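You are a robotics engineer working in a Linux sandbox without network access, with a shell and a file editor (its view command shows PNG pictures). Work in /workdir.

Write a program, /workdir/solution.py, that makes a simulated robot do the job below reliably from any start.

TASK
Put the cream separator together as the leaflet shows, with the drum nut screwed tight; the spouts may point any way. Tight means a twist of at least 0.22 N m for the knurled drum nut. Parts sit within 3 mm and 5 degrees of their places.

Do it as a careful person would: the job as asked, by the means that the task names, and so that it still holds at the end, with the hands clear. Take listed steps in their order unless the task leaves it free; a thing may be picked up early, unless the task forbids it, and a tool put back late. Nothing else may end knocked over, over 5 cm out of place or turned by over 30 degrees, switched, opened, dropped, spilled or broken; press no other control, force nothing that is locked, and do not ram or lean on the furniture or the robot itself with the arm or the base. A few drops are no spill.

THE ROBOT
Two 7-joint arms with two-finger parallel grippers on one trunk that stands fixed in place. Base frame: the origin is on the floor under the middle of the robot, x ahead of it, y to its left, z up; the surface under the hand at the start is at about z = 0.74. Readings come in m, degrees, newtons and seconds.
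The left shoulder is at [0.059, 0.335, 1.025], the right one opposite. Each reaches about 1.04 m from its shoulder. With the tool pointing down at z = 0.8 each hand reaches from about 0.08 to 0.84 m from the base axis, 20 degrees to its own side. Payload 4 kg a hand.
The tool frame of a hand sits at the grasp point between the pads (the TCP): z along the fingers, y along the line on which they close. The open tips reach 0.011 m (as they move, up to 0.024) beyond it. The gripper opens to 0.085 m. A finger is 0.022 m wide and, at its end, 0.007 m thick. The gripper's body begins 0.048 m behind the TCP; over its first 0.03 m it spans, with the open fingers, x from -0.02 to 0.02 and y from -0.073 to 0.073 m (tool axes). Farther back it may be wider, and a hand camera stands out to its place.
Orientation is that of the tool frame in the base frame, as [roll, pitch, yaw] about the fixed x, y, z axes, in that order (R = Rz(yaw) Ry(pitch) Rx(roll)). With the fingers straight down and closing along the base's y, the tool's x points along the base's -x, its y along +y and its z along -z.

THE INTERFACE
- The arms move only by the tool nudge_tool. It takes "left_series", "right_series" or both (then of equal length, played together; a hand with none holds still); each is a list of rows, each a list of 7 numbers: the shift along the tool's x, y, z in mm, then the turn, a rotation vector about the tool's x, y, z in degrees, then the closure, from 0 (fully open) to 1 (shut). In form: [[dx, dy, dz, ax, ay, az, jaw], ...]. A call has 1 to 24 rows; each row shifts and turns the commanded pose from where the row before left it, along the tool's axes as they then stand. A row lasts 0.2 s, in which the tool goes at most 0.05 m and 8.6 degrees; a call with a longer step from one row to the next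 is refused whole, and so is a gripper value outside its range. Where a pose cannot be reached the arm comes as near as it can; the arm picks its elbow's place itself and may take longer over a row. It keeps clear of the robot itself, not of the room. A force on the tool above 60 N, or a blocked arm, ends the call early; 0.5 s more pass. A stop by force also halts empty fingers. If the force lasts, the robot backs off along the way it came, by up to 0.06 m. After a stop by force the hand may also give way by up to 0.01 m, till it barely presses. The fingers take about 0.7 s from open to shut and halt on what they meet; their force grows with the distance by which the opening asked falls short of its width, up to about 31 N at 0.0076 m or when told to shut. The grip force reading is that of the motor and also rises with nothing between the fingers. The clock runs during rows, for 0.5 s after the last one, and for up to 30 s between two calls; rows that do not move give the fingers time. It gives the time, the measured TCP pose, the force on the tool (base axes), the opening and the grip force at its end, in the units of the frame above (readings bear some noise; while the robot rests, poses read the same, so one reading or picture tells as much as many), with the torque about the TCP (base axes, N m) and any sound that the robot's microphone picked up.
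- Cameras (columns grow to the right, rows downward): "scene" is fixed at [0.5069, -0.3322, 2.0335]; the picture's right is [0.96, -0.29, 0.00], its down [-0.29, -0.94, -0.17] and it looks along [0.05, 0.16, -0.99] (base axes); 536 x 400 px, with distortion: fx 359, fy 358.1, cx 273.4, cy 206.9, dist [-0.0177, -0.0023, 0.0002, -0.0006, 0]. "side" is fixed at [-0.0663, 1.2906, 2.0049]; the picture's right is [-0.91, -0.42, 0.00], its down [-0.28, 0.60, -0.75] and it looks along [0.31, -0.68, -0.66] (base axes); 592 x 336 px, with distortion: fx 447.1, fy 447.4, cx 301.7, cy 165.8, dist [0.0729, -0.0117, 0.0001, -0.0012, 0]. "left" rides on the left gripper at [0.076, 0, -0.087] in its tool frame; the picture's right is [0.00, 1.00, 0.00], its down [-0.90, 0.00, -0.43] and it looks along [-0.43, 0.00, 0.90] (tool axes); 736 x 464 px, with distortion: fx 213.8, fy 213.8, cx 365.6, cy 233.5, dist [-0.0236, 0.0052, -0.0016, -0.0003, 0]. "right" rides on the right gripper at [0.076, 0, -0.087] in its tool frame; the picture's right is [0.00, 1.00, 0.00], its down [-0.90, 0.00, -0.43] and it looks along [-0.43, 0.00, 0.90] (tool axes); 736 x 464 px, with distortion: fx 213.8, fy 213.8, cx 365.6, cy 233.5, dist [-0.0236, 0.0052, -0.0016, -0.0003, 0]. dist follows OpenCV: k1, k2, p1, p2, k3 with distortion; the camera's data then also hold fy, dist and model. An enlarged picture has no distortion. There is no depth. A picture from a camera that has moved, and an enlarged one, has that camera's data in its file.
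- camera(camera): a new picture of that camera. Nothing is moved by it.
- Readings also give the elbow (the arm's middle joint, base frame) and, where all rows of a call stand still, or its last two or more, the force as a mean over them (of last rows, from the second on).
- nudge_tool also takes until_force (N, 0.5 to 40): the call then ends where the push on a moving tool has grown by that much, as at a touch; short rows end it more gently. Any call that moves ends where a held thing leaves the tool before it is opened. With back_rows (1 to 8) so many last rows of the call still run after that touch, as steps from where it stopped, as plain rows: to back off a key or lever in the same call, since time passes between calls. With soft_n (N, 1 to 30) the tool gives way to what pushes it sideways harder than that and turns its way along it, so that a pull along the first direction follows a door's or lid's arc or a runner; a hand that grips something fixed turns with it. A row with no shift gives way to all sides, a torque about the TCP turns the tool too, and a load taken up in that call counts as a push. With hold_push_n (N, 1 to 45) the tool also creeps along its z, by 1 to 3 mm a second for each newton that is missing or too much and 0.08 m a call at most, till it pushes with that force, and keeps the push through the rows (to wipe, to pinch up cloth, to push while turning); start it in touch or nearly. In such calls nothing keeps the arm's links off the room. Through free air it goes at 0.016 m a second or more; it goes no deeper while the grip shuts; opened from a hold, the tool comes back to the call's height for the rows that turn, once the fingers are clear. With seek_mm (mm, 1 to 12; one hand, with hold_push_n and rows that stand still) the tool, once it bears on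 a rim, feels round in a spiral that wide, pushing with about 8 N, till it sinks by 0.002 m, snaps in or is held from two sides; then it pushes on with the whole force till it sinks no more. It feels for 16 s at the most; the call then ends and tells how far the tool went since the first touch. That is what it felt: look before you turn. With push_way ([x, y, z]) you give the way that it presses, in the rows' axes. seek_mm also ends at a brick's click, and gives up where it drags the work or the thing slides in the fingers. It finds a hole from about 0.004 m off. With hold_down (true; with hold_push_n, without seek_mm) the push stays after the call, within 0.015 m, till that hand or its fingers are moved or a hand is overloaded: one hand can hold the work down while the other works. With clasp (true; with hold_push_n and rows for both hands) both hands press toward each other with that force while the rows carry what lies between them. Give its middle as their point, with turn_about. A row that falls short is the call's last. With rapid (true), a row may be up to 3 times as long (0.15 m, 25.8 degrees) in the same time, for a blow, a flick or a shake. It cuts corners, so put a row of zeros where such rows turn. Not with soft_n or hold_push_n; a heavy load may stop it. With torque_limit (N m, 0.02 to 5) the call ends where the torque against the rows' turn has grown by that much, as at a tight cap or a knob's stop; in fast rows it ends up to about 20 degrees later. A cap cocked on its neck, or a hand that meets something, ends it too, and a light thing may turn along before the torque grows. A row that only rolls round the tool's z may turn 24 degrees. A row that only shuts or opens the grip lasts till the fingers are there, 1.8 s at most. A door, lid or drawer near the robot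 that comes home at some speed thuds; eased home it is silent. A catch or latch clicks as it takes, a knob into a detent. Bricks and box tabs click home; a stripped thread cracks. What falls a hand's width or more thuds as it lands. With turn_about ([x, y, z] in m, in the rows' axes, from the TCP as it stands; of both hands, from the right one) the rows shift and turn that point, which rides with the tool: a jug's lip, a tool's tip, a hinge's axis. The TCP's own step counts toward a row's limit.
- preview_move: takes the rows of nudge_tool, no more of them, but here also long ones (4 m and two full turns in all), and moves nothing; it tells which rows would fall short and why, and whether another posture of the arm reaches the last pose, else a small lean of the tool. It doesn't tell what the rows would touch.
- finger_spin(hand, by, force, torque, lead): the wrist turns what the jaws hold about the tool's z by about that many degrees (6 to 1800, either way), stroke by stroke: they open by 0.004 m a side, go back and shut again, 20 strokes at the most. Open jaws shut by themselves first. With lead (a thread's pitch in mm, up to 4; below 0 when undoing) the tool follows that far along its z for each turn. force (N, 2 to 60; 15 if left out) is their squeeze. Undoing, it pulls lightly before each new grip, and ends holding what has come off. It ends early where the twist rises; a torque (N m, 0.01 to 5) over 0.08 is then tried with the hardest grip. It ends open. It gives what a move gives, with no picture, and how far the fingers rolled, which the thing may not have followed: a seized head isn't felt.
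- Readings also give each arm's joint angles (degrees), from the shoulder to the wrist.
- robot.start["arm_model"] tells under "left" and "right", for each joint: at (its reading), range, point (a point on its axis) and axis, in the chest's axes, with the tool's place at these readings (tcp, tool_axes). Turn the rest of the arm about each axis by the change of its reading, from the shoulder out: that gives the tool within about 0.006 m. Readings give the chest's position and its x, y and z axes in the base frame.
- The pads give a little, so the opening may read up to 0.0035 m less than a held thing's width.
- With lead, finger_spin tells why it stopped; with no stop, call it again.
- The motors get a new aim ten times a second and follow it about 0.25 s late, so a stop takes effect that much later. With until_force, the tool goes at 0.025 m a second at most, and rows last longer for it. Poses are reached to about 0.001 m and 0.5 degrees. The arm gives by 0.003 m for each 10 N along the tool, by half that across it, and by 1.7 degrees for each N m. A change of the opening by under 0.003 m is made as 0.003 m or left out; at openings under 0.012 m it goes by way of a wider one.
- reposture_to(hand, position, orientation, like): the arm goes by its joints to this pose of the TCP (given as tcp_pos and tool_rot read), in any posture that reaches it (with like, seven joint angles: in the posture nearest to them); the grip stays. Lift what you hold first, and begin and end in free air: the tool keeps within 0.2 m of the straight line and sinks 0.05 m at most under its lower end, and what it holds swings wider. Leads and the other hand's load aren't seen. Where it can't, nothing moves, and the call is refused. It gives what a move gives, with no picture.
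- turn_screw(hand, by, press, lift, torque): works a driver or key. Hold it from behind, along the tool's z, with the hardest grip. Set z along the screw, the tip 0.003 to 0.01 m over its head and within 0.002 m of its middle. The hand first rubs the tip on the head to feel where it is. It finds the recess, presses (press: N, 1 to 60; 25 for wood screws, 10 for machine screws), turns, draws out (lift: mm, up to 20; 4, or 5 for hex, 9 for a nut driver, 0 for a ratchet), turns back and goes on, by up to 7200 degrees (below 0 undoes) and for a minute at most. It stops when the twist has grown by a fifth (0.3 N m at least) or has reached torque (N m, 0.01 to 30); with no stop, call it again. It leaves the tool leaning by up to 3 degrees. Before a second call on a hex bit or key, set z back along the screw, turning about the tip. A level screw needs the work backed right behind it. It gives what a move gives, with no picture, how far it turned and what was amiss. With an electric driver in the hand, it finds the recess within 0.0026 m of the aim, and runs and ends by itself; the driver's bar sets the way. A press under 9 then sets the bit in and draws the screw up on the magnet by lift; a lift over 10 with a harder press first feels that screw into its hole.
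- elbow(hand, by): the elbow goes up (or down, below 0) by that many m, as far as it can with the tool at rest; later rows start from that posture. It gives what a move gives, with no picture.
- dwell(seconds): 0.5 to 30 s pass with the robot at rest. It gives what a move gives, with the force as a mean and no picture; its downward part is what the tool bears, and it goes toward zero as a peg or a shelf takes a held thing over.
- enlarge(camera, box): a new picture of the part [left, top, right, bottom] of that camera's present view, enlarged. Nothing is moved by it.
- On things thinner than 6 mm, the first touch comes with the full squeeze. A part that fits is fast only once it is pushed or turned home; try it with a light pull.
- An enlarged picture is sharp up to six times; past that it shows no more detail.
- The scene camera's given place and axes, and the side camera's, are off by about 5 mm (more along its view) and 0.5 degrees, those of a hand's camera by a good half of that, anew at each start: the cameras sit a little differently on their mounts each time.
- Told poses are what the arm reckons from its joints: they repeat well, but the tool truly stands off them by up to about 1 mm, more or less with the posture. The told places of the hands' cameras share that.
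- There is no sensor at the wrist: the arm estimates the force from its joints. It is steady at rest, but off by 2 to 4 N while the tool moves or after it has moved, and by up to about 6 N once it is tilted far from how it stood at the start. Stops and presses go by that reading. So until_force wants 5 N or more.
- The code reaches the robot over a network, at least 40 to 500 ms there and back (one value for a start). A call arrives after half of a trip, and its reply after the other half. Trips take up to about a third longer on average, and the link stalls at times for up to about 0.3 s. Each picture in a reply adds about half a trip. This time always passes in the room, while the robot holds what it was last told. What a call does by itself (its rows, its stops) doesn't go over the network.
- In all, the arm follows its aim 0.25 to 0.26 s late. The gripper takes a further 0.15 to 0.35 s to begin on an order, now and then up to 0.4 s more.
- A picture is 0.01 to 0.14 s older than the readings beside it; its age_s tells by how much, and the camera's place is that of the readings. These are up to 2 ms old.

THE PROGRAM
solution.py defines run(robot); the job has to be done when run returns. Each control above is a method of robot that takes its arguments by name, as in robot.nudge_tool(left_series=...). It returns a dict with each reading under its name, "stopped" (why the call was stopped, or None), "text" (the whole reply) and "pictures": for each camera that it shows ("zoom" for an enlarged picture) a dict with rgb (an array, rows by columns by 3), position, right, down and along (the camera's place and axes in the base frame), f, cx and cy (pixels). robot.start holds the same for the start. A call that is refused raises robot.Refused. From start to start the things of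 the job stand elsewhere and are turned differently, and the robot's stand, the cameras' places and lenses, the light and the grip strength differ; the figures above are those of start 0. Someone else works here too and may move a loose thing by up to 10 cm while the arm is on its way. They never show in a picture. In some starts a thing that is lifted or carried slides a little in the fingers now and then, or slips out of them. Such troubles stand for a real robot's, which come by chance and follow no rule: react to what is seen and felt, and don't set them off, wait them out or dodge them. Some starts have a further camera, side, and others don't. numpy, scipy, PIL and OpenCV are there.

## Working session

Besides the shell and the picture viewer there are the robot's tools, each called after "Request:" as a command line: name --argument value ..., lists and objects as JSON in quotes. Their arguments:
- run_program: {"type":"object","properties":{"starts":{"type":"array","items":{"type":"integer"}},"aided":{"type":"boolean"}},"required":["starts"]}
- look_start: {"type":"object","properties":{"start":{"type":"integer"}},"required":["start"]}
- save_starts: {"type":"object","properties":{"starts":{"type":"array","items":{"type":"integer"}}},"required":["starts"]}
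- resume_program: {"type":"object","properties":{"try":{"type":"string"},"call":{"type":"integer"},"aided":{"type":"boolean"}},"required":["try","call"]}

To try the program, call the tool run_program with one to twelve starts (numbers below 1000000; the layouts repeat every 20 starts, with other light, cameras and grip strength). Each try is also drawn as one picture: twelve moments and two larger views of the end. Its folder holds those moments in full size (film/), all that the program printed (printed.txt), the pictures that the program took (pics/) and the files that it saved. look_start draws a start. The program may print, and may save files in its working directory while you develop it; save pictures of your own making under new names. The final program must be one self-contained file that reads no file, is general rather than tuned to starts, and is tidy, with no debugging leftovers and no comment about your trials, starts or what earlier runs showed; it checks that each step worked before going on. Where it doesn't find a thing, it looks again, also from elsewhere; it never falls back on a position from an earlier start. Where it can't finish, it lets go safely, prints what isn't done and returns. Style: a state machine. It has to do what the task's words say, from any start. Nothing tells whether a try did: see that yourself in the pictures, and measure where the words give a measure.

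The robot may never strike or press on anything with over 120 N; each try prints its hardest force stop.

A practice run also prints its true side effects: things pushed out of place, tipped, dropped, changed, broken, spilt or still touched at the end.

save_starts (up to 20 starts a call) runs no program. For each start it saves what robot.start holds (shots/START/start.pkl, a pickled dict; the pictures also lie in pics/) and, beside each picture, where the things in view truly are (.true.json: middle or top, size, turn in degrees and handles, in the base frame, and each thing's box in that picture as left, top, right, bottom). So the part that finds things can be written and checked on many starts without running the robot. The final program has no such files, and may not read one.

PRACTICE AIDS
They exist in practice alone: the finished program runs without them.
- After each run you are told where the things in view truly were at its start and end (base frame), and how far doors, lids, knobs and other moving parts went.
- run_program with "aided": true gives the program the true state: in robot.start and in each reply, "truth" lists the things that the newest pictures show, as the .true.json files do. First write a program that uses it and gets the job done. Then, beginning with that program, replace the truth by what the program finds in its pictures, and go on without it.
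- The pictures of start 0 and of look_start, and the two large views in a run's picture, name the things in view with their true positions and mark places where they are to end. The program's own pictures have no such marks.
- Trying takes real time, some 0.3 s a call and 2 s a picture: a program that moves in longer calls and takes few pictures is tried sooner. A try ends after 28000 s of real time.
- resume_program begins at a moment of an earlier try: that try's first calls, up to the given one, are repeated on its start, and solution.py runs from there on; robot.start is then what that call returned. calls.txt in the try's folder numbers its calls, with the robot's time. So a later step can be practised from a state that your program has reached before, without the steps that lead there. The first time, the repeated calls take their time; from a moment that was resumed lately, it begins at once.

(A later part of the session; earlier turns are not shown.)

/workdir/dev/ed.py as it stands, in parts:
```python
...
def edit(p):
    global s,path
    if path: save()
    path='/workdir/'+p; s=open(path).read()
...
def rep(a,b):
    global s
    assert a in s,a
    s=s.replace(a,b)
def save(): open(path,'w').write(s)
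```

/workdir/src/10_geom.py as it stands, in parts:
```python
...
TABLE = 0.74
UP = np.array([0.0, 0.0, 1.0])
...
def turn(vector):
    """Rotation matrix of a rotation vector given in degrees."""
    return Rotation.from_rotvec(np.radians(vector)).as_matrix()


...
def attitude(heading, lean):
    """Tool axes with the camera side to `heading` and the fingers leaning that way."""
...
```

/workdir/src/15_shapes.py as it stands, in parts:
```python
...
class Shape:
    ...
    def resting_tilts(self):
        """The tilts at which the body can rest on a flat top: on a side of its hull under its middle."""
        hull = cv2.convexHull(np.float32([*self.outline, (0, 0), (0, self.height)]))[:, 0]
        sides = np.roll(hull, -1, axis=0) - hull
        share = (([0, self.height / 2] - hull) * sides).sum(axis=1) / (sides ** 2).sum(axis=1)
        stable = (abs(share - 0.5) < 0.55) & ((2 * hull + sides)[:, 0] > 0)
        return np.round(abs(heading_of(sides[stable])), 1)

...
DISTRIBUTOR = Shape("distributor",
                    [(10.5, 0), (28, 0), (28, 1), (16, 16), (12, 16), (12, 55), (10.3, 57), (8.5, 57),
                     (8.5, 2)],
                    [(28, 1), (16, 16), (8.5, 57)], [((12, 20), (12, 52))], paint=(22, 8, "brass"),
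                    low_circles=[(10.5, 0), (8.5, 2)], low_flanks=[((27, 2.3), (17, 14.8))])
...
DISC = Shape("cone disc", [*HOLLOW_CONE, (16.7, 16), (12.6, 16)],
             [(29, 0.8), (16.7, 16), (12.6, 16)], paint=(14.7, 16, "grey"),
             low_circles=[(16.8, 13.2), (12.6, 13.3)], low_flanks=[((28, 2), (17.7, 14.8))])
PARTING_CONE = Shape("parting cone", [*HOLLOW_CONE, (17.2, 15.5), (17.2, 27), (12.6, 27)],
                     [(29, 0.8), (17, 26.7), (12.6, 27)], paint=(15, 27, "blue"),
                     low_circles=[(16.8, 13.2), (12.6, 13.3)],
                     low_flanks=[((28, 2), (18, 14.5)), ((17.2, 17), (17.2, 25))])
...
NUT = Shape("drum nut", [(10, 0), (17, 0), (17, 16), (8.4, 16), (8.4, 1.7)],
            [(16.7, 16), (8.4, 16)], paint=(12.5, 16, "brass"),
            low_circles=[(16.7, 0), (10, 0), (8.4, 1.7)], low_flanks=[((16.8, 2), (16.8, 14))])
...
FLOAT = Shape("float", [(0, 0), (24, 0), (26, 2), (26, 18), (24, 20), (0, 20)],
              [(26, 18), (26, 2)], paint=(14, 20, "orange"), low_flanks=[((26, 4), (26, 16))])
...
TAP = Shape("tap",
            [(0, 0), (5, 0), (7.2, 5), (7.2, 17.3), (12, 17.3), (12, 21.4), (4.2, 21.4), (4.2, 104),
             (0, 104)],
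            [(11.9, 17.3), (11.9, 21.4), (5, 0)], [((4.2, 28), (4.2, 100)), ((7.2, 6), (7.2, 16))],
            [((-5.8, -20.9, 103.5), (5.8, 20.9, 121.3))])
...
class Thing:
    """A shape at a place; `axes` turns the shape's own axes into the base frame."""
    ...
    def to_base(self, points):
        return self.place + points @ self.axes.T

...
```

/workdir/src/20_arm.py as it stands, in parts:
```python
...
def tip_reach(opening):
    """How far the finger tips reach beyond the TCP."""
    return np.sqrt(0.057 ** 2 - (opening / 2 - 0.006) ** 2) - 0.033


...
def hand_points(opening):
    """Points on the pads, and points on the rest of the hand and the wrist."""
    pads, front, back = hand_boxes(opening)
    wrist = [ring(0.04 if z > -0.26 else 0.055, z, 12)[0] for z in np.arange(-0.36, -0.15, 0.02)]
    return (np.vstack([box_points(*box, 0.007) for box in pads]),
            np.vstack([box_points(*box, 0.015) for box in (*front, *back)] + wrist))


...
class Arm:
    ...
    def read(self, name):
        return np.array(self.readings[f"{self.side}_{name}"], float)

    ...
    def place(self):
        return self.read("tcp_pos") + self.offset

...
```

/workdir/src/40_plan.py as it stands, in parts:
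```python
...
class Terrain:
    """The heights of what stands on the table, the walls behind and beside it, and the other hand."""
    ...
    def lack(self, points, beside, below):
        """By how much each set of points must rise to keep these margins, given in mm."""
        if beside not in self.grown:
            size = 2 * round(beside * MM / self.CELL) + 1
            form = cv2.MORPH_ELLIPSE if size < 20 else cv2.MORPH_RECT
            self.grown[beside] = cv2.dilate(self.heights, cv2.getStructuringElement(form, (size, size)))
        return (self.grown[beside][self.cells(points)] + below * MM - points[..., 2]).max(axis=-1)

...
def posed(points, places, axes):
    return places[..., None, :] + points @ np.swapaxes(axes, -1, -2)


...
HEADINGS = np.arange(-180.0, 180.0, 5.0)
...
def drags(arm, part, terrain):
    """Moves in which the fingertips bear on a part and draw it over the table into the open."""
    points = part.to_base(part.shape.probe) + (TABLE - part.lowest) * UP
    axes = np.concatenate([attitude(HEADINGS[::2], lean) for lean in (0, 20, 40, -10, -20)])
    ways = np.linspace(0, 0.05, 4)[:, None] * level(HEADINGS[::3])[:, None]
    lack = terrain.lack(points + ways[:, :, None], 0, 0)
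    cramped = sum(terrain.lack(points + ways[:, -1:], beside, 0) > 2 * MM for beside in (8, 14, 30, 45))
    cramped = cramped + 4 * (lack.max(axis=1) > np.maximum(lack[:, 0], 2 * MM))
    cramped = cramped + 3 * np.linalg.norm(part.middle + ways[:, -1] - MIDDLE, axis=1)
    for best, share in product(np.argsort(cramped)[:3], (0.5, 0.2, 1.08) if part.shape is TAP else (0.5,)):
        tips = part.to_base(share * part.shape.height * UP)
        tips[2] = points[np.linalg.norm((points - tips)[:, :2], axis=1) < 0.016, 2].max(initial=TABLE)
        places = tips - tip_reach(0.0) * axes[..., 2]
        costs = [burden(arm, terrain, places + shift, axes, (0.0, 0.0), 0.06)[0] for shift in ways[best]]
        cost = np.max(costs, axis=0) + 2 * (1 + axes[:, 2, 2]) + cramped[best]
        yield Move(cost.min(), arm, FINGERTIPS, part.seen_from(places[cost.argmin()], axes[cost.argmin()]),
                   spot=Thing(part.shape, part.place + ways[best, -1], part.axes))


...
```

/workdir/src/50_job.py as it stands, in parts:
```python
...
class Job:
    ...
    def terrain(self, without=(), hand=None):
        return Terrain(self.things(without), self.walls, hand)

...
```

```bash
cd /workdir && cat src/15_shapes.py; cat dev/hooks.py; cat dev/build.py
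```

```text
# ---------------------------------------------------------------- the parts' shapes

def box_points(low, high, spacing):
    """Points on the faces of a box."""
    counts = np.ceil(np.subtract(high, low) / spacing).astype(int) + 1
    index = np.indices(counts).reshape(3, -1).T
    index = index[((index == 0) | (index == counts - 1)).any(axis=1)]
    return low + index / np.maximum(counts - 1, 1) * np.subtract(high, low)


def box_silhouette(box, camera):
    """The edges of a box between a face that a camera sees and one that it doesn't."""
    facing = np.array([camera < box[0], camera > box[1]])
    for along in range(3):
        a, b = (along + 1) % 3, (along + 2) % 3
        for side_a, side_b in np.ndindex(2, 2):
            if facing[side_a, a] != facing[side_b, b]:
                line = box * 0.85 + box[::-1] * 0.15
                line[:, a], line[:, b] = box[side_a, a], box[side_b, b]
                yield line


def ring(radius, height, count):
    around = level((np.arange(count) + 0.5) * 360.0 / count)
    return radius * around + height * UP, np.cross(UP, around)


class Shape:
    """A body that is round about its z axis, but for some boxes. All arguments are in mm.

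    outline: (radius, height) corners of its section; circles: its sharp round edges;
    flanks: smooth sides whose silhouettes show; boxes: (low, high) corners, whose silhouettes
    count if the body has no paint; paint: (radius, height, colour) of a face seen from above;
    low_circles and low_flanks count only for a camera that looks from the side or from below;
    clutter: boxes round the parts that show further edges, which could be taken for another thing.
    """
    CELL = 0.5 * MM

    def __init__(self, name, outline=(), circles=(), flanks=(), boxes=(), paint=None,
                 low_circles=(), low_flanks=(), clutter=()):
        self.name, self.paint = name, paint
        self.outline = np.reshape(outline, (-1, 2)) * MM
        self.circles = np.reshape(circles, (-1, 2)) * MM
        self.flanks = np.reshape(flanks, (-1, 2, 2)) * MM
        self.all_circles = np.reshape([*circles, *low_circles], (-1, 2)) * MM
        self.all_flanks = np.reshape([*flanks, *low_flanks], (-1, 2, 2)) * MM
        self.boxes, self.clutter = np.reshape(boxes, (-1, 2, 3)) * MM, np.reshape(clutter, (-1, 2, 3)) * MM
        self.radius, self.height = self.outline.max(axis=0, initial=0.0)
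        self.section = np.zeros([round(size / self.CELL) + 4 for size in (self.height, self.radius)], np.uint8)
        if len(outline):
            cv2.fillPoly(self.section, [np.int32(np.round(self.outline / self.CELL)) + [0, 1]], 1)
            self.section = cv2.erode(self.section, np.ones((3, 3), np.uint8))
        self.cloud = self.surface(1.8 * MM)
        self.probe = self.surface(7 * MM)
        self.size = np.linalg.norm(self.probe, axis=1).max()

    def surface(self, spacing):
        points = [box_points(low, high, spacing) for low, high in self.boxes]
        for a, b in zip(self.outline, np.roll(self.outline, -1, axis=0)):
            for r, z in np.linspace(a, b, int(np.linalg.norm(b - a) / spacing) + 1, endpoint=False):
                points.append(ring(r, z, int(2 * np.pi * r / spacing) + 1)[0])
        return np.vstack(points)

    def resting_tilts(self):
        """The tilts at which the body can rest on a flat top: on a side of its hull under its middle."""
        hull = cv2.convexHull(np.float32([*self.outline, (0, 0), (0, self.height)]))[:, 0]
        sides = np.roll(hull, -1, axis=0) - hull
        share = (([0, self.height / 2] - hull) * sides).sum(axis=1) / (sides ** 2).sum(axis=1)
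        stable = (abs(share - 0.5) < 0.55) & ((2 * hull + sides)[:, 0] > 0)
        return np.round(abs(heading_of(sides[stable])), 1)

    def holds(self, points):
        """Which points lie inside the body."""
        rows, columns = self.section.shape
        row = np.clip(points[..., 2] / self.CELL + 1.5, 0, rows - 1).astype(int)
        radius = np.hypot(points[..., 0], points[..., 1])
        inside = self.section[row, np.minimum(radius / self.CELL + 0.5, columns - 1).astype(int)] > 0
        for low, high in self.boxes:
            inside |= ((points > low + self.CELL) & (points < high - self.CELL)).all(axis=-1)
        return inside

    def edges(self, camera):
        """Points on the edges that a camera may see, and the edges' directions there."""
        above = unit(camera)[2] > 0.5
        circles, flanks = (self.circles, self.flanks) if above else (self.all_circles, self.all_flanks)
        pieces = [ring(r, z, int(np.clip(1.5 * r / MM + 12, 20, 80))) for r, z in circles]
        lines = [] if self.paint else [l for box in self.boxes for l in box_silhouette(box, camera)]
        for (r0, z0), (r1, z1) in flanks:
            cosine = (r0 + (r1 - r0) * (camera[2] - z0) / (z1 - z0)) / (np.hypot(*camera[:2]) + MM)
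            if abs(cosine) < 0.9:
                apart = np.degrees(np.arccos(cosine)) * np.array([-1, 1])
                for out in level(heading_of(camera) + apart):
                    lines.append((r0 * out + z0 * UP, r1 * out + z1 * UP))
        for a, b in lines:
            count = int(np.linalg.norm(b - a) / (3 * MM)) + 2
            pieces.append((np.linspace(a, b, count), np.tile(unit(b - a), (count, 1))))
        return np.vstack([p for p, _ in pieces]), np.vstack([d for _, d in pieces])


def spout(name, inside, circles, nozzle, paint):
    outline = [(54.5, 6), (54.5, 0), (58.5, 0), (58.5, 6), (64, 6), (64, 32), (61, 32), (60, 31), *inside]
    return Shape(name, outline, [(64, 32), (60, 31), *circles], paint=paint,
                 boxes=[((63, -13, 4), (64 + nozzle, 13, 24))], low_circles=[(64, 6), (54.5, 0.5)],
                 clutter=[((63, -15, 4), (66 + nozzle, 15, 26))])


MOTOR = Shape("motor base",
              [(0, 0), (86, 0), (86, 14), (66, 80), (66, 112), (62, 112), (60, 110), (60, 86),
               (20, 86), (20, 90), (6, 90), (6, 98), (0, 98)],
              [(66, 112), (60, 110), (20, 90)], paint=(40, 86, "red"))
DRUM_BASE = Shape("drum base", [(0, 0), (40, 0), (40, 12), (8, 12), (8, 90), (6, 93), (0, 93)],
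                  [(40, 12), (6, 93)], [((8, 20), (8, 76))], paint=(26, 12, "grey"),
                  low_circles=[(40, 0.7)])
DISTRIBUTOR = Shape("distributor",
                    [(10.5, 0), (28, 0), (28, 1), (16, 16), (12, 16), (12, 55), (10.3, 57), (8.5, 57),
                     (8.5, 2)],
                    [(28, 1), (16, 16), (8.5, 57)], [((12, 20), (12, 52))], paint=(22, 8, "brass"),
                    low_circles=[(10.5, 0), (8.5, 2)], low_flanks=[((27, 2.3), (17, 14.8))])
HOLLOW_CONE = [(12.6, 13.3), (15.2, 13.3), (25.9, 0), (29, 0), (29, 0.8)]
DISC = Shape("cone disc", [*HOLLOW_CONE, (16.7, 16), (12.6, 16)],
             [(29, 0.8), (16.7, 16), (12.6, 16)], paint=(14.7, 16, "grey"),
             low_circles=[(16.8, 13.2), (12.6, 13.3)], low_flanks=[((28, 2), (17.7, 14.8))])
PARTING_CONE = Shape("parting cone", [*HOLLOW_CONE, (17.2, 15.5), (17.2, 27), (12.6, 27)],
                     [(29, 0.8), (17, 26.7), (12.6, 27)], paint=(15, 27, "blue"),
                     low_circles=[(16.8, 13.2), (12.6, 13.3)],
                     low_flanks=[((28, 2), (18, 14.5)), ((17.2, 17), (17.2, 25))])
HOOD = Shape("drum hood",
             [(34.5, 0), (37.5, 0), (37.5, 38), (20.5, 58), (21.6, 59), (21.6, 66), (20.4, 68),
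              (8.6, 68), (8.6, 55), (18, 55), (34.5, 36)],
             [(21.6, 67.5), (8.6, 68)], [((37.5, 4), (37.5, 34))], paint=(15, 68, "grey"),
             low_circles=[(37.5, 0), (34.5, 0), (37.5, 38)], low_flanks=[((36, 39.8), (22, 56.2))])
NUT = Shape("drum nut", [(10, 0), (17, 0), (17, 16), (8.4, 16), (8.4, 1.7)],
            [(16.7, 16), (8.4, 16)], paint=(12.5, 16, "brass"),
            low_circles=[(16.7, 0), (10, 0), (8.4, 1.7)], low_flanks=[((16.8, 2), (16.8, 14))])
SKIM_SPOUT = spout("skim spout", [(60, 9), (44, 9), (44, 28.4), (40.8, 28.4), (40.8, 6)],
                   [(44, 28.4), (40.8, 28.4)], 61, (62.3, 32, "grey"))
CREAM_SPOUT = spout("cream spout", [(60, 10), (48.5, 10), (31, 28.6), (27.7, 28.4), (45, 6)],
                    [(27.7, 28.4)], 46, (40, 20, "yellow"))
CHAMBER = Shape("float chamber",
                [(54.5, 0), (58.5, 0), (58.5, 6), (64, 6), (64, 68), (61, 68), (60, 67), (60, 35.4),
                 (30.7, 35.4), (30.7, 40), (27, 39), (27, 35.4), (4.8, 35.4), (4.8, 31.5), (54.5, 31.5)],
                [(64, 68), (60, 67), (30.7, 40), (4.8, 35.4)], paint=(16, 35.4, "grey"),
                low_circles=[(64, 6), (54.5, 0.5), (4.8, 31.5)], low_flanks=[((64, 9), (64, 65))])
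FLOAT = Shape("float", [(0, 0), (24, 0), (26, 2), (26, 18), (24, 20), (0, 20)],
              [(26, 18), (26, 2)], paint=(14, 20, "orange"), low_flanks=[((26, 4), (26, 16))])
BOWL = Shape("bowl",
             [(8.2, 0), (58.5, 0), (58.5, 6), (64, 6), (64, 15), (101, 62), (101, 101.3), (96.9, 101.3),
              (96.9, 62), (58, 12), (13.5, 12), (13.5, 24.2), (10.4, 24.2), (8.2, 22)],
             [(101, 101.3), (96.9, 101.3), (8.2, 22)], paint=(99, 101.3, "grey"))
TAP = Shape("tap",
            [(0, 0), (5, 0), (7.2, 5), (7.2, 17.3), (12, 17.3), (12, 21.4), (4.2, 21.4), (4.2, 104),
             (0, 104)],
            [(11.9, 17.3), (11.9, 21.4), (5, 0)], [((4.2, 28), (4.2, 100)), ((7.2, 6), (7.2, 16))],
            [((-5.8, -20.9, 103.5), (5.8, 20.9, 121.3))])
STAND = Shape("stand", [(0, 0), (30, 0), (30, 6), (15.5, 6), (15.5, 26), (8.5, 26), (8.5, 6), (0, 6)],
              [(30, 6), (15.5, 26), (8.5, 26)], paint=(23, 6, "wood"))
PEG = Shape("peg", [(0, 0), (14.5, 0), (14.5, 36), (11.4, 36), (11.4, 41), (0, 41)], [(11, 41), (14.5, 36)],
            boxes=[((-38, -38, 0), (38, 38, 10))], paint=(5, 41, "wood"),
            clutter=[((-14, -14, 12), (14, 14, 41))])
LEAFLET = Shape("leaflet", boxes=[((-4, -214, 0), (2, 214, 330))])
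CONES = (DISC, PARTING_CONE)
NOZZLES = {shape: Shape("nozzle", boxes=shape.boxes / MM) for shape in (SKIM_SPOUT, CREAM_SPOUT)}
BOARD, PEG_SHELF, PEG_PITCH, TAP_MIDDLE = 10 * MM, 23 * MM, 88 * MM, 60.5 * MM

# The leaflet's steps: each part, and the height in mm over the table at which its foot ends.
STEPS = [(MOTOR, 0), (DRUM_BASE, 90), (DISTRIBUTOR, 101.5), *[(DISC, 104 + 3.85 * k) for k in range(8)],
         (PARTING_CONE, 134.8), (HOOD, 101.3), (NUT, 169.1), (SKIM_SPOUT, 106), (CREAM_SPOUT, 131.8),
         (CHAMBER, 158), (FLOAT, 194), (BOWL, 220), (TAP, 227.7)]
ORDER = [shape for shape, _ in STEPS]


class Thing:
    """A shape at a place; `axes` turns the shape's own axes into the base frame."""

    def __init__(self, shape, place, axes=None):
        self.shape, self.place = shape, np.array(place, float)
        self.axes = np.eye(3) if axes is None else axes

    def to_base(self, points):
        return self.place + points @ self.axes.T

    def to_own(self, points):
        return (points - self.place) @ self.axes

    def carried(self, place, axes):
        """The thing in the base frame, if it is given in a frame that stands at this pose."""
        return Thing(self.shape, place + axes @ self.place, axes @ self.axes)

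    def seen_from(self, place, axes):
        return Thing(self.shape, (self.place - place) @ axes, axes.T @ self.axes)

    def turned(self, rotation):
        """The thing after a rotation about its middle."""
        return Thing(self.shape, self.middle + rotation @ (self.place - self.middle), rotation @ self.axes)

    def flipped(self):
        return self.turned(turn(180 * self.axes[:, 0]))

    @property
    def middle(self):
        return self.to_base(self.shape.height / 2 * UP)

    @property
    def lowest(self):
        return self.to_base(self.shape.cloud)[:, 2].min()

    @property
    def tilt(self):
        return float(np.degrees(np.arccos(np.clip(self.axes[2, 2], -1, 1))))


def apart(a, b):
    return float(np.linalg.norm((a.place - b.place)[:2]))




# ======== development hooks ========
import pickle, time, traceback, base64
np.set_printoptions(precision=2, suppress=True, linewidth=200)
_F = open("out.txt", "w"); _J = {}; _LOG = []; _N = [0]
def note(*a):
    j = _J.get("job")
    print("%6.1f #%d" % (j.readings["t"] if j else 0, _J.get("calls", 0)), *a, file=_F); _F.flush()
_print = print
class _Spy:
    def __init__(s, r): s.r = r; s.start = r.start; s.Refused = r.Refused
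    def __getattr__(s, n):
        f = getattr(s.r, n)
        def g(**k):
            try: out = f(**k)
            except s.r.Refused as e:
                note("   REFUSED", n, e); raise
            _J["calls"] = _J.get("calls", 0) + 1
            if n not in ("enlarge", "camera", "dwell"):
                h = k.get("hand") or ("left" if "left_series" in k else "right")
                rows = k.get(h + "_series", [])
                snd = [l for l in out["text"].split("\n") if "sound" in l.lower() or "heard" in l.lower()]
                print("%6.1f #%d     . %s %s n=%d %s p=%s f=%s tq=%s w=%.1f j=%s %s %s" % (out["t"], _J["calls"], n, h[0], len(rows), {a: b for a, b in k.items() if "series" not in a and a not in ("hand", "position", "orientation")} or "",
                      np.array(out[h + "_tcp_pos"]) * 1000, np.array(out[h + "_wrist_force"]), np.array(out[h + "_torque"]), out[h + "_grip_width"] * 1000,
                      np.round(out[h + "_joint angles"]).astype(int), out["stopped"] or "", snd or ""), file=_F)
                if n in ("finger_spin",): print(out["text"][-500:], file=_F)
            return out
        return g
def _pack(t): return (t.shape.name, t.place.copy(), t.axes.copy())
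_SH = {s.name: s for s in [*ORDER, STAND, PEG, LEAFLET]}
_SH["rack"] = PEG
def _unpack(p): return Thing(_SH[p[0]], p[1], p[2])
_look = Arm.look
def _look2(self, points=None):
    v = _look(self, points); _N[0] += 1; v.number = _J["calls"]; _J["view"] = v; v.drawn = None
    _LOG.append(dict(call=v.number, side=self.side, told=(v.told_place, v.told_axes, v.focal, v.centre), mount=self.mount.copy(), tool=(self.place, self.axes, self.width), seen=[]))
    v.log = _LOG[-1]
    return v
Arm.look = _look2
_init = Sighting.__init__
def _init2(self, view, things, others, doubt, pivot=None, frame=np.eye(3)):
    _init(self, view, things, others, doubt, pivot, frame)
    if _J.get("state") in ("SURVEY", "SEARCH") or "fingers" in [t.shape.name for t in things] or _J.get("quiet"): return
    view.log["seen"].append(dict(state=_J.get("state"), before=[_pack(t) for t in things], after=[_pack(t) for t in self.things], others=[_pack(t) for t in others if t.shape.name in _SH], support=self.support, doubt=doubt, pivot=pivot, frame=frame))
    note("   see", things[-1].shape.name, len(things), "sup %.2f n %d" % (self.support, self.count), self.total * [1e3, 1e3, 1e3, 1, 1, 1])
Sighting.__init__ = _init2
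def _snap(j):
    return dict(stack=[_pack(t) for t in j.stack], loose=[_pack(t) for t in j.loose], fixed=[_pack(t) for t in j.fixed], walls=j.walls, calls=_J.get("calls", 0),
                arms=[(a.mount, a.wood, a.opening, a.load and _pack(a.load)) for a in j.arms], part=j.part and _pack(j.part), part_index=j.loose.index(j.part) if j.part in j.loose else None,
                move=j.move and (j.arms.index(j.move.arm), _pack(j.move.load), j.move.put, j.move.spot and _pack(j.move.spot), j.move.grip.__dict__, j.move.onward and (_pack(j.move.onward.load), j.move.onward.grip.__dict__)), lost=(j.lost_at, j.stack_lost, j.setbacks),
                start={k: j.robot.start[k] for k in ("arm_model", "chest position")}, lens=[{k: a.lens[k] for k in ("f", "cx", "cy")} for a in j.arms])
_SNAPS = []
def _wrap(name):
    f = getattr(Job, name.lower())
    def g(self):
        _J["state"] = name; _SNAPS.append((name, _snap(self)))
        extra = ""
        if name == "TAKE":
            m = self.move; m.take = holding(self.part, m.load)[1]
            extra = "%s at %s tilt %.0f %s cost %.2f lean %.0f take %.0f w%.0f h%.0f " % (self.part.shape.name, self.part.place * 1000, self.part.tilt, m.arm.side, m.cost, np.degrees(np.arcsin(m.take[2, 0])), wrap(tool_heading(m.take)), m.grip.width * 1e3, m.grip.height * 1e3) + ("put %.0f" % wrap(tool_heading(m.put)) if m.put is not None else "RESCUE") + (" spot %s" % (m.spot.place * 1000) if m.spot else "")
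        if name in ("LAY", "HAND_OVER"):
            m = self.move; extra = "%s cost %.1f spot %s tool z %s" % (m.arm.side, m.cost, m.spot.place * 1000, holding(m.spot, m.load)[1][:, 2])
        note("==", name, len(self.stack), extra)
        if name == "RECOVER":
            note("TROUBLE", self.setbacks, self.trouble); _J.setdefault("troubles", []).append("#%d %s" % (_J["calls"], self.trouble.replace("arm did not get where it was sent: stopped in", "")[:70]))
        if STOP and STOP(self, name): return State.END
        t = time.process_time(); out = f(self)
        if name in ("SURVEY", "SEARCH"):
            note("missing", [s.name for s in self.missing()], "cpu %.1f" % (time.process_time() - t))
            note("; ".join("%s %s%s" % (t.shape.name, np.round(t.place * 1000).astype(int), " t%.0f" % t.tilt if t.tilt > 0.1 else "") for t in (self.things() if name == "SURVEY" else self.loose[-1:]) if t.shape is not PEG))
        elif time.process_time() - t > 4: note("cpu %.0f" % (time.process_time() - t))
        return out
    setattr(Job, name.lower(), g)
STOP = None; RESUME = None
#EXTRA
for _s in State:
    if _s is not State.END: _wrap(_s.name)
def run(robot):
    state = State.SURVEY
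    if RESUME:
        name, d = pickle.loads(base64.b64decode(RESUME)); state = State[name]; _J["calls"] = d["calls"]
        start = dict(robot.start); start.update(d["start"])
        if "left_tcp_pos" not in start: start.update(robot.dwell(seconds=0.5)); _J["calls"] += 1
        start["pictures"] = {h: dict(l, rgb=np.zeros((464, 736, 3), np.uint8)) for h, l in zip(HANDS, d["lens"])}
        spy = _Spy(robot); spy.start = start; j = Job(spy)
        j.stack, j.loose, j.fixed = ([_unpack(p) for p in d[k]] for k in ("stack", "loose", "fixed")); j.walls = d["walls"]
        for a, (m, w, o, l) in zip(j.arms, d["arms"]): a.mount, a.wood, a.opening, a.load = m, w, o, l and _unpack(l)
        j.part = j.loose[d["part_index"]] if d["part_index"] is not None else d["part"] and _unpack(d["part"])
        if d["move"] and len(d["move"]) > 4:
            m = d["move"]; g = Grip(1, 1, 1, 1); g.__dict__.update(m[4])
            j.move = Move(0, j.arms[m[0]], g if m[2] is None else GRIPS[_SH[m[1][0]]], _unpack(m[1]), m[2], m[3] and _unpack(m[3]))
            if len(m) > 5 and m[5]:
                g = Grip(1, 1, 1, 1); g.__dict__.update(m[5][1]); j.move.onward = Move(0, j.arms[1 - m[0]], g, _unpack(m[5][0]))
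        if "lost" in d: j.lost_at, j.stack_lost, j.setbacks = d["lost"]
        elif name == "SEARCH": j.lost_at = np.array([*j.move.arm.place[:2], TABLE])
        pegs = [t for t in j.fixed if t.shape is PEG]; j.fixed = [t for t in j.fixed if t not in pegs] + drying_board(pegs)
    else:
        j = Job(_Spy(robot))
    _J["job"] = j
    try: j.run(state)
    except Exception: note(traceback.format_exc()); _print("CRASH")
    pickle.dump(dict(views=_LOG, snaps=_SNAPS), open("log.pkl", "wb"))
    _print("stack", len(j.stack), _J.get("troubles", ""))
"""build.py [final] [resume=RUNDIR:CALL] [stop=EXPR] [extra=FILE]"""
import sys,glob,pickle,base64
src=''.join(open(f).read() for f in sorted(glob.glob('/workdir/src/[0-8]*.py')))
opt=dict(a.split('=',1) if '=' in a else (a,1) for a in sys.argv[1:])
if 'final' not in opt:
    h=open('/workdir/dev/hooks.py').read(); ex=''
    if 'stop' in opt: ex+='STOP = lambda j, name: %s\n'%opt['stop']
    if 'resume' in opt:
        d,c=opt['resume'].split(':'); S=pickle.load(open(d+'/log.pkl','rb'))['snaps']
        sn=[s for s in S if s[1]['calls']==int(c)][0]; print('resume in',sn[0],len(sn[1]['stack']))
        ex+='RESUME = %r\n'%base64.b64encode(pickle.dumps(sn))
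    if 'extra' in opt: ex+=open(opt['extra']).read()
    src+=h.replace('#EXTRA',ex)
compile(src,'solution.py','exec'); open('/workdir/solution.py','w').write(src); print(len(src.split('\n')),'lines')
```

View /workdir/runs/078_start237/film.png

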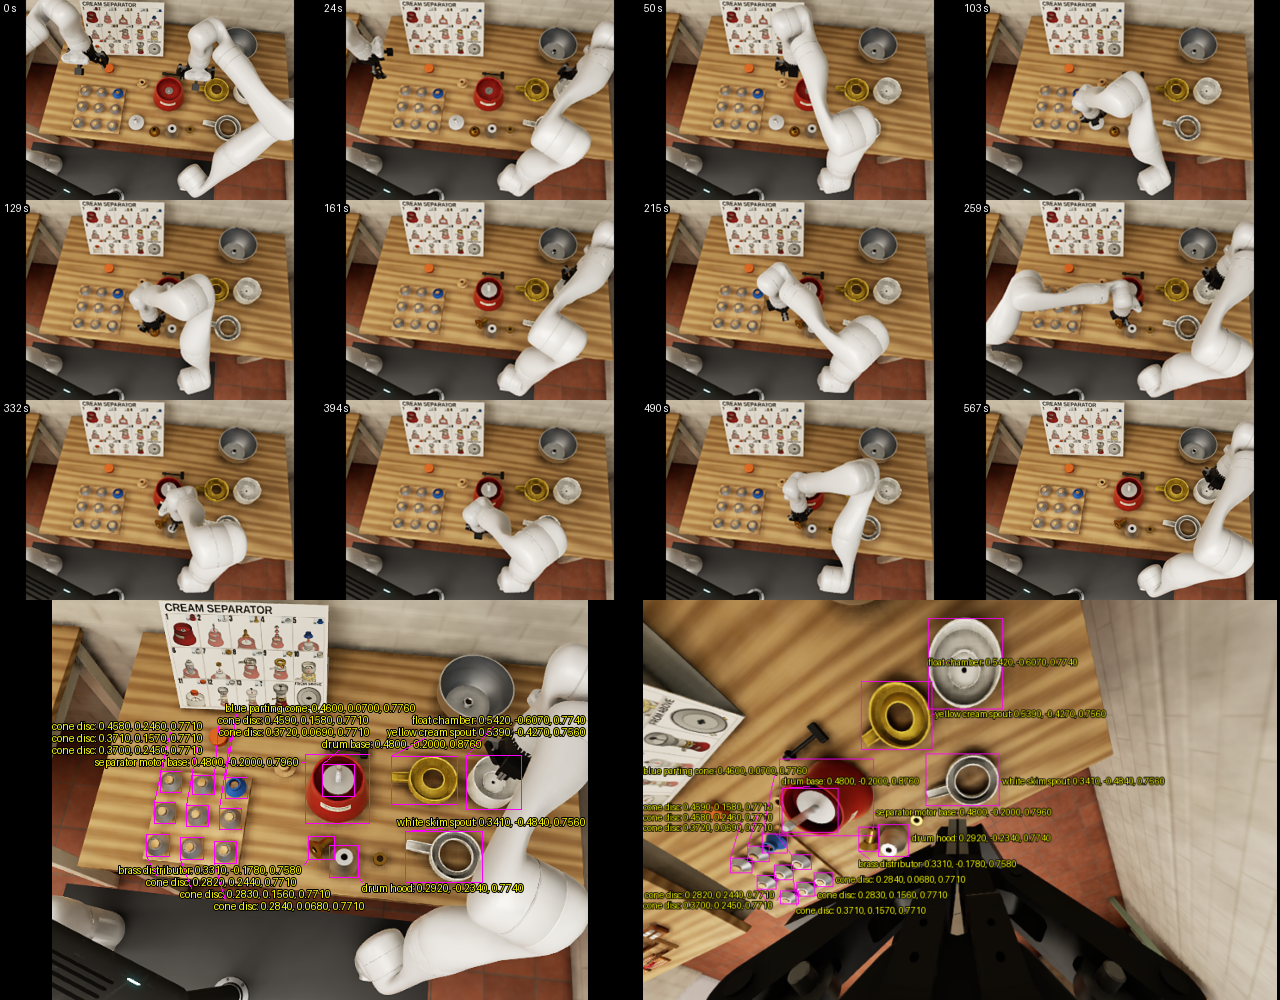

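```bash
cd /workdir && cat src/20_arm.py; cat dev/ed.py; cat dev/v.sh; cat dev/s.sh; sed -n 1,60p dev/t83.py
```

```text
# ---------------------------------------------------------------- the arms

UPPER_ARM, FOREARM, WRIST_TO_TCP = 0.4208, 0.3143, 0.3095
FULL_OPENING = 0.085
CAMERA_PLACE = np.array([0.0763, 0.0, -0.0867])
CAMERA_AXES = np.array([[0.0, 1.0, 0.0], [-0.9026, 0.0, -0.4305], [-0.4305, 0.0, 0.9026]])


def tip_reach(opening):
    """How far the finger tips reach beyond the TCP."""
    return np.sqrt(0.057 ** 2 - (opening / 2 - 0.006) ** 2) - 0.033


def hand_boxes(opening):
    """Boxes, in the tool frame, round the pads, the gripper's front, and all that is behind it."""
    half, tip = opening / 2 / MM, tip_reach(opening) / MM

    def both_sides(*boxes):
        return [((x0, min(s * y0, s * y1), z0), (x1, max(s * y0, s * y1), z1))
                for (x0, y0, z0), (x1, y1, z1) in boxes for s in (1, -1)]

    pads = both_sides(((-11, half, tip - 7), (11, half + 7, tip)),
                      ((-11, half, tip - 38), (11, half + 13, tip - 7)))
    front = both_sides(((-14, half + 2, tip - 48), (14, half + 22, tip - 38)),
                       ((-19, half, tip - 68), (19, half + 32, tip - 48)))
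    front.append(((-20, -40, -70), (20, 40, -48)))
    back = [((-20, -70, -95), (20, 70, -62)), ((-38, -38, -150), (38, 38, -84)),
            ((-55, -20, -120), (-38, 20, -84)), ((38, -13, -120), (98, 13, -83)),
            ((38, -45, -165), (78, 45, -136))]
    return [np.array(boxes) * MM for boxes in (pads, front, back)]


def hand_touches(points, opening, margin):
    """Whether any of some points, given in the tool frame, comes within a margin of the hand."""
    points = np.reshape(points, (-1, 3))
    return any(((points > low - margin) & (points < high + margin)).all(axis=1).any()
               for low, high in np.vstack(hand_boxes(opening)))


@lru_cache(maxsize=64)
def hand_points(opening):
    """Points on the pads, and points on the rest of the hand and the wrist."""
    pads, front, back = hand_boxes(opening)
    wrist = [ring(0.04 if z > -0.26 else 0.055, z, 12)[0] for z in np.arange(-0.36, -0.15, 0.02)]
    return (np.vstack([box_points(*box, 0.007) for box in pads]),
            np.vstack([box_points(*box, 0.015) for box in (*front, *back)] + wrist))


def line(start, end, step=0.045, angle=8.0):
    """Evenly spaced poses from start (left out) to end."""
    (p0, a0), (p1, a1) = start, end
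    rotation = turn_vector(a0.T @ a1)
    count = int(np.ceil(max(np.linalg.norm(p1 - p0) / step, np.linalg.norm(rotation) / angle, 1e-6)))
    share = np.arange(1, count + 1)[:, None] / count
    return list(zip(p0 + share * (p1 - p0), a0 @ turn(share * rotation)))


class Arm:
    """One arm: its readings, what it can reach, and its moves."""

    def __init__(self, robot, readings, side):
        self.robot, self.readings, self.side = robot, readings, side
        self.outward = 1.0 if side == "left" else -1.0
        model = robot.start["arm_model"][side]
        self.shoulder = np.add(model["point"][1], robot.start["chest position"])
        self.opening, self.load = FULL_OPENING, None
        self.mount, self.offset, self.wood = np.zeros(6), np.zeros(3), None
        self.lens = robot.start["pictures"][side]

    def read(self, name):
        return np.array(self.readings[f"{self.side}_{name}"], float)

    @property
    def place(self):
        return self.read("tcp_pos") + self.offset

    @property
    def axes(self):
        return Rotation.from_euler("xyz", self.read("tool_rot"), degrees=True).as_matrix()

    @property
    def width(self):
        return float(self.read("grip_width"))

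    @property
    def held(self):
        """The load, as a thing in the base frame."""
        return self.load.carried(self.place, self.axes)

    @property
    def flipped(self):
        """Whether the shoulder has gone over backward, where it soon meets a limit."""
        _, pitch, roll = self.read("joint angles")[:3]
        return pitch < 0 and abs(roll) > 50

    def body(self, load):
        """Points on the hand and on a load in it, in the tool frame; a load sags beside the fingers."""
        points = [*hand_points(self.opening), *hand_points(self.width)]
        if load:
            probe = load.to_base(load.shape.probe)
            points += [probe, probe + 0.09 * abs(probe[:, 1:2]) * UP]
        return np.vstack(points)

    def limbs(self, wrist):
        """The elbow's axis and the forearm's direction for places of the wrist, with the elbow up."""
        reach = np.linalg.norm(wrist - self.shoulder, axis=-1, keepdims=True)
        out = (wrist - self.shoulder) / reach
        hinge = unit(np.cross(UP, out))
        run = (UPPER_ARM ** 2 - FOREARM ** 2 + reach ** 2) / (2 * reach)
        rise = np.sqrt(np.maximum(UPPER_ARM ** 2 - run ** 2, 0.0))
        return hinge, unit((reach - run) * out - rise * np.cross(out, hinge))

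    def posture(self, place, axes):
        """The wrist's place and its three angles at poses of the tool."""
        along = axes[..., 2]
        wrist = place - WRIST_TO_TCP * along
        hinge, forearm = self.limbs(wrist)
        pivot = unit(np.cross(forearm, along))
        bend = np.degrees(np.arccos(np.clip((forearm * along).sum(-1), -1, 1)))
        return wrist, signed_angle(hinge, pivot, forearm), bend, signed_angle(-pivot, axes[..., 1], along)

    def poses(self, wrists, angles):
        """The tool's poses at places and angles of the wrist."""
        def turned(vectors, about, by):
            return (turn(about * by[:, None]) @ vectors[..., None])[..., 0]

        hinge, forearm = self.limbs(wrists)
        pivot = turned(hinge, forearm, angles[:, 0])
        along = turned(forearm, pivot, angles[:, 1])
        across = turned(-pivot, along, angles[:, 2])
        return wrists + WRIST_TO_TCP * along, np.stack([np.cross(across, along), across, along], axis=-1)

    def forearm(self, place, axes):
        """Points on the middle line of the forearm."""
        wrist = place - WRIST_TO_TCP * axes[..., 2]
        return wrist[..., None, :] - np.linspace(0, FOREARM, 8)[:, None] * self.limbs(wrist)[1][..., None, :]

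    def ease(self, place, axes):
        """Room that poses leave to the arm's limits: below 0 none, from 1 on plenty."""
        wrist, twist, bend, roll = self.posture(place, axes)
        reach = np.linalg.norm(wrist - self.shoulder, axis=-1)
        return np.min([(0.728 - reach) / 0.035, (reach - 0.27) / 0.06, (113 - bend) / 12,
                       (bend - 14) / 20, (125 - abs(twist)) / 40, (160 - abs(roll)) / 50,
                       (wrist[..., 0] - 0.17) / 0.08], axis=0)

    def row(self, shift=(0, 0, 0), rotation=(0, 0, 0)):
        closure = np.clip(1 - self.opening / FULL_OPENING, 0, 1)
        return [float(v) for v in (*np.divide(shift, MM), *rotation, closure)]

    def rows(self, poses):
        p0, a0, rows = self.place, self.axes, []
        for p1, a1 in poses:
            rows.append(self.row(a0.T @ (p1 - p0), turn_vector(a0.T @ a1)))
            p0, a0 = p1, a1
        return rows

    def call(self, control, **arguments):
        reply = getattr(self.robot, control)(**arguments)
        self.readings.update(reply)
        return reply

    def play(self, rows, **options):
        """Runs rows; returns why they were stopped, or None."""
        for first in range(0, len(rows), 24):
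            series = {f"{self.side}_series": rows[first:first + 24]}
            stopped = self.call("nudge_tool", **series, **options)["stopped"]
            if stopped:
                return stopped
        return None

    def move(self, *waypoints, step=0.045, **options):
        """Goes through (place, axes) waypoints; returns why it was stopped, or None."""
        poses, last = [], (self.place, self.axes)
        for waypoint in waypoints:
            poses += line(last, waypoint, step)
            last = waypoint
        return self.play(self.rows(poses), **options)

    def grip(self, opening):
        self.opening = opening
        self.play([self.row()])

    def let_go(self, opening):
        self.load = None
        self.grip(opening)

    def is_at(self, place, axes, distance, angle):
        return (np.linalg.norm(place - self.place) < distance
                and np.linalg.norm(turn_vector(self.axes.T @ axes)) < angle)

    def repose(self, place, axes):
        """Goes to a pose by the joints, in the posture with the elbow up, if the robot finds a way."""
        wrist, twist, bend, roll = self.posture(place, axes)
        span = wrist - self.shoulder
        reach = np.linalg.norm(span)
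        pitch = np.degrees(np.arccos(span[2] / reach)) - corner(UPPER_ARM, reach, FOREARM)
        like = [-self.outward * heading_of(span), pitch, 0.0, 180 - corner(UPPER_ARM, FOREARM, reach),
                self.outward * twist, bend, self.outward * roll]
        with suppress(self.robot.Refused):
            self.call("reposture_to", hand=self.side, position=place.tolist(), like=[float(a) for a in like],
                      orientation=Rotation.from_matrix(axes).as_euler("xyz", degrees=True).tolist())

    def look(self, points=None):
        """An enlarged view that takes in some points, or else all that lies ahead of the fingers."""
        size = np.array(self.lens["rgb"].shape[1::-1])
        if points is None:
            box = [0.213 * size[0], 0, 0.787 * size[0], 0.574 * size[1]]
        else:
            seen = ((points - self.place) @ self.axes - CAMERA_PLACE) @ CAMERA_AXES.T
            pixels = self.lens["f"] * seen[:, :2] / np.maximum(seen[:, 2:], 0.02)
            pixels = np.clip(pixels + [self.lens["cx"], self.lens["cy"]], 0, size)
            low, high = pixels.min(axis=0), pixels.max(axis=0)
            finest = max(0.26 * MM * self.lens["f"] / np.median(seen[:, 2]), 1 / 4.5)
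            half = size / 2 * min(max(*(high - low + 24) / size, finest), 1.0)
            middle = np.clip((low + high) / 2, half, size - half)
            box = [*(middle - half), *(middle + half)]
        picture = self.robot.enlarge(camera=self.side, box=[int(round(v)) for v in box])["pictures"]["zoom"]
        # The picture's own pose is newer than the readings, and the one that sightings refer to.
        axes = np.array([picture[name] for name in ("right", "down", "along")]).T @ CAMERA_AXES
        self.readings[f"{self.side}_tool_rot"] = Rotation.from_matrix(axes).as_euler("xyz", degrees=True)
        self.offset += picture["position"] - self.axes @ CAMERA_PLACE - self.place
        pads, front, _ = hand_boxes(self.width)
        return View(picture, self, [self.place + box_points(low - MM, high + MM, 1.0) @ self.axes.T
                                    for low, high in (*pads, *front)])

    def swivel(self):
        """How far the elbow has swung from its highest place."""
        out = unit(self.place - WRIST_TO_TCP * self.axes[:, 2] - self.shoulder)
        elbow = self.read("elbow") - self.shoulder
        top, elbow = UP - out * out[2], elbow - out * (out @ elbow)
        return float(signed_angle(top, elbow, out))


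s=path=None
def edit(p):
    global s,path
    if path: save()
    path='/workdir/'+p; s=open(path).read()
def sub(a,b,new):
    global s
    i=s.index(a); j=s.index(b,i) if b else len(s); s=s[:i]+new+s[j:]
def rep(a,b):
    global s
    assert a in s,a
    s=s.replace(a,b)
def save(): open(path,'w').write(s)
#!/bin/bash
# v.sh RUN [from [to]] : compact log
awk -v a="${2:-0}" -v b="${3:-99999}" '{n=$2; sub("#","",n); if ($2 !~ /^#/ || (n+0>=a && n+0<=b)) print}' /workdir/runs/$1/out.txt | sed "s/nudge_tool //; s/stopped in row \([0-9]*\) (.*hand): the force on the tool changed.*/TOUCH\1/; s/{'until_force': \([0-9]*\).0}/U\1/; s/  */ /g; s/\[ /[/g; s/ \]/]/g; s/ tq=\[[^]]*\]//" | cut -c1-260
#!/bin/bash
# s.sh RUN [from to]: story of troubles
awk -v a="${2:-0}" -v b="${3:-99999}" '{n=$2; sub("#","",n); if (n+0>=a && n+0<=b) print}' /workdir/runs/$1/out.txt | grep -E "DROP |TROUBLE|RESCUE|== HAND|== LAY|Error|^ *[0-9.]+ #[0-9]+ [a-z ]+ \[[^;]*$" | grep -vE "see |dropped|missing| \. " | sed 's/^ *[0-9.]* //; s/  */ /g; s/\[ /[/g; s/\.[0-9][0-9]*\([] ]\)/\1/g; s/tool z.*//' | cut -c1-110
src=open('/workdir/dev/t82.py').read()
exec(src.split('plans=')[0]); arm=arms[1]; arm.mount=pickle.load(open('/tmp/m.pkl','rb'))
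stack=[unpack(p) for p in snap['stack']]; d=np.array([.598,-.129,0])-stack[0].place*[1,1,0]
for t in stack: t.place+=d
v,tp,ax=load(R+'230_zoom.png',arm,.0515)
ld=Thing(PARTING_CONE,[.514,.143,TABLE+PEG_SHELF]); ld=sight_resting(v,ld,[],2).thing; ld.place[2]=TABLE+PEG_SHELF; ld=ld.seen_from(tp,ax)
ims=[]
for n,doubt in ((234,1.5),(236,.7),(239,.7),(244,.7)):
    v,tp,ax=load(R+f'{n}_zoom.png',arm,.032); pads=tp+(tip_reach(.032)-.008)*ax[:,2]; tries=[]
    for wider in (1,2,4):
        tries.append(Sighting(v,[ld.carried(tp,ax)],stack,wider*doubt*spread(2,1/wider,2,2,3,2),pads,ax))
        if tries[-1].support>.75: break
    s=max(tries,key=merit); ld=s.thing.seen_from(tp,ax)
    print(n,'tool',tp*1e3,['%.2f/%d'%(t.support,t.count) for t in tries],'foot',s.thing.place*1e3,'tilt %.1f'%s.thing.tilt)
    ims.append(paint(v,[s.thing],stack))
v,tp,ax=load(R+'247_zoom.png',arm,.0435)
for axes in (s.thing.axes,np.eye(3)):
    p=Thing(PARTING_CONE,[*stack[2].place[:2],TABLE+.1348],axes); q=Sighting(v,[p],stack,spread(1.5,1.5,3,2,2),p.middle); print('check',q.support,(q.thing.middle-p.middle)*1e3,q.thing.tilt)
cv2.imwrite('/workdir/dev/o.png',mont(ims,4,.55))
```

```bash
cd /workdir && cat > dev/t90.py <<'E'
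import glob
exec(''.join(open(f).read() for f in sorted(glob.glob('/workdir/src/[0-8]*.py'))))
for shape in (DISTRIBUTOR, NUT, DISC, PARTING_CONE, FLOAT):
  for tilt in [0,*shape.resting_tilts()]:
    part=Thing(shape,[0.33,-0.18,TABLE],turn([0,tilt,0])); part.place[2]+=TABLE-part.lowest
    points=part.to_base(shape.probe); tips=part.to_base(0.5*shape.height*UP)
    tips[2]=points[np.linalg.norm((points-tips)[:,:2],axis=1)<0.016,2].max(initial=TABLE)
    axes=np.concatenate([attitude(HEADINGS[::6],l) for l in (0,20,40)])
    places=tips-tip_reach(0.0)*axes[...,2]
    gap=-Terrain([part],(9,-9)).lack(posed(np.vstack(hand_points(0.0)),places,axes),0,0)
    print(shape.name,tilt,'aim %.1f'%((tips[2]-TABLE)*1e3),'free under the fingers: min %.1f max %.1f'%(gap.min()*1e3,gap.max()*1e3))
E
python3 dev/t90.py
```

```text
distributor 0 aim 57.0 free under the fingers: min -7.1 max 0.0
distributor 106.5 aim 48.2 free under the fingers: min -6.9 max 12.9
distributor 180.0 aim 57.0 free under the fingers: min -7.1 max 0.0
distributor 0.0 aim 57.0 free under the fingers: min -7.1 max 0.0
drum nut 0 aim 16.0 free under the fingers: min -7.1 max 0.0
drum nut 180.0 aim 16.0 free under the fingers: min -7.1 max 0.0
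drum nut 0.0 aim 16.0 free under the fingers: min -7.1 max 0.0
drum nut 90.0 aim 33.7 free under the fingers: min -7.4 max -0.3
cone disc 0 aim 16.0 free under the fingers: min -3.8 max 0.0
cone disc 180.0 aim 2.7 free under the fingers: min -7.0 max 0.0
cone disc 0.0 aim 16.0 free under the fingers: min -3.8 max 0.0
parting cone 0 aim 27.0 free under the fingers: min -3.8 max -0.0
parting cone 114.2 aim 53.2 free under the fingers: min -5.0 max 0.3
parting cone 180.0 aim 13.7 free under the fingers: min -7.0 max -0.0
parting cone 0.0 aim 27.0 free under the fingers: min -3.8 max -0.0
float 0 aim 20.0 free under the fingers: min -7.1 max 0.0
float 0.0 aim 20.0 free under the fingers: min -7.1 max 0.0
float 90.0 aim 51.8 free under the fingers: min -7.3 max -0.2
float 180.0 aim 20.0 free under the fingers: min -7.1 max 0.0
```

```bash
cd /workdir && python3 - <<'E'
exec(open('dev/ed.py').read())
edit('src/40_plan.py')
rep('''    for best, share in product(np.argsort(cramped)[:3], (0.5, 0.2, 1.08) if part.shape is TAP else (0.5,)):
''','''    shares = {TAP: (0.5, 0.2, 1.08), DISTRIBUTOR: (0.72, 0.5)}.get(part.shape, (0.5,))
    relief = Terrain([part], terrain.walls)
    for best, share in product(np.argsort(cramped)[:3], shares):
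''')
rep('''        places = tips - tip_reach(0.0) * axes[..., 2]
''','''        places = tips - tip_reach(0.0) * axes[..., 2]
        places[:, 2] += np.minimum(relief.lack(posed(hand_points(0.0)[0], places, axes), 2, 0), 0)
''')
save()
E
python3 dev/build.py "stop=len(j.stack)==2 and name=='TAKE'"; ls dev | head -150
```

```text
2541 lines
V_blue.pkl
V_chamber.pkl
V_dbase.pkl
V_disc.pkl
V_dist.pkl
V_hood.pkl
V_motor.pkl
V_white.pkl
V_yellow.pkl
a.txt
alltruth.py
b.txt
build.py
c10l.npy
c10r.npy
cal1.py
cal2.py
cam.py
ed.py
ends.py
env.py
hooks.py
lib0.py
m1.png
m2.png
meas.py
mont.py
o.png
o1.png
o2.png
rz.py
rz2.py
rz3.py
s.sh
show.py
show2.py
side.py
t1.py
t10.py
t11.py
t12.py
t13.py
t14.py
t15.py
t16.py
t17.py
t2.py
t20.py
t21.py
t22.py
t23.py
t3.py
t30.py
t31.py
t4.py
t40.py
t41.py
t42.py
t43.py
t44.py
t45.py
t46.py
t47.py
t48.py
t5.py
t50.py
t51.py
t52.py
t53.py
t54.py
t55.py
t56.py
t6.py
t60.py
t61.py
t62.py
t63.py
t64.py
t65.py
t66.py
t67.py
t68.py
t69.py
t7.py
t70.py
t71.py
t72.py
t8.py
t80.py
t81.py
t82.py
t83.py
t84.py
t9.py
t90.py
tr.sh
v.sh
x_drop.py
x_dropA.py
x_dropB.py
x_dropN.py
x_expand.py
x_falseneg.py
x_flat.py
x_pinch.py
x_roll.py
x_screw.py
x_shed.py
x_truth.py
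x_under.py
x_unseen.py
zooms.py
```

Request:
run_program --starts '[237]'

```text
start 237: the program ran to its end; ended at 117 s after 47 calls; force stops 0; side effects: none; picture: runs/079_start237/film.png
truly, at the start (base frame, m): separator motor base middle [0.48, -0.2, 0.796], turned -90.0 degrees; drum base middle [0.317, -0.048, 0.787], turned -108.0 degrees; brass distributor middle [0.282, -0.148, 0.768], turned -93.0 degrees; cone disc middle [0.282, 0.244, 0.771], turned -89.0 degrees; cone disc middle [0.283, 0.156, 0.771], turned -89.0 degrees; cone disc middle [0.284, 0.068, 0.771], turned -89.0 degrees; cone disc middle [0.37, 0.245, 0.771], turned -89.0 degrees; cone disc middle [0.371, 0.157, 0.771], turned -89.0 degrees; cone disc middle [0.372, 0.069, 0.771], turned -89.0 degrees; cone disc middle [0.458, 0.246, 0.771], turned -89.0 degrees; cone disc middle [0.459, 0.158, 0.771], turned -89.0 degrees; blue parting cone middle [0.46, 0.07, 0.776], turned -89.0 degrees; drum hood middle [0.292, -0.234, 0.774], turned 5.0 degrees; white skim spout middle [0.341, -0.484, 0.756], turned 170.0 degrees; yellow cream spout middle [0.539, -0.427, 0.756], turned 179.0 degrees; float chamber middle [0.542, -0.607, 0.774], turned 90.0 degrees
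truly, at the end (base frame, m): separator motor base middle [0.48, -0.2, 0.796], turned -90.0 degrees; drum base middle [0.48, -0.2, 0.876], turned -91.0 degrees; brass distributor middle [0.282, -0.148, 0.768], turned -93.0 degrees; cone disc middle [0.282, 0.244, 0.771], turned -89.0 degrees; cone disc middle [0.283, 0.156, 0.771], turned -89.0 degrees; cone disc middle [0.284, 0.068, 0.771], turned -89.0 degrees; cone disc middle [0.37, 0.245, 0.771], turned -89.0 degrees; cone disc middle [0.371, 0.157, 0.771], turned -89.0 degrees; cone disc middle [0.372, 0.069, 0.771], turned -89.0 degrees; cone disc middle [0.458, 0.246, 0.771], turned -89.0 degrees; cone disc middle [0.459, 0.158, 0.771], turned -89.0 degrees; blue parting cone middle [0.46, 0.07, 0.776], turned -89.0 degrees; drum hood middle [0.292, -0.234, 0.774], turned 5.0 degrees; white skim spout middle [0.341, -0.484, 0.756], turned 170.0 degrees; yellow cream spout middle [0.539, -0.427, 0.756], turned 179.0 degrees; float chamber middle [0.542, -0.607, 0.774], turned 90.0 degrees
stack 2
```

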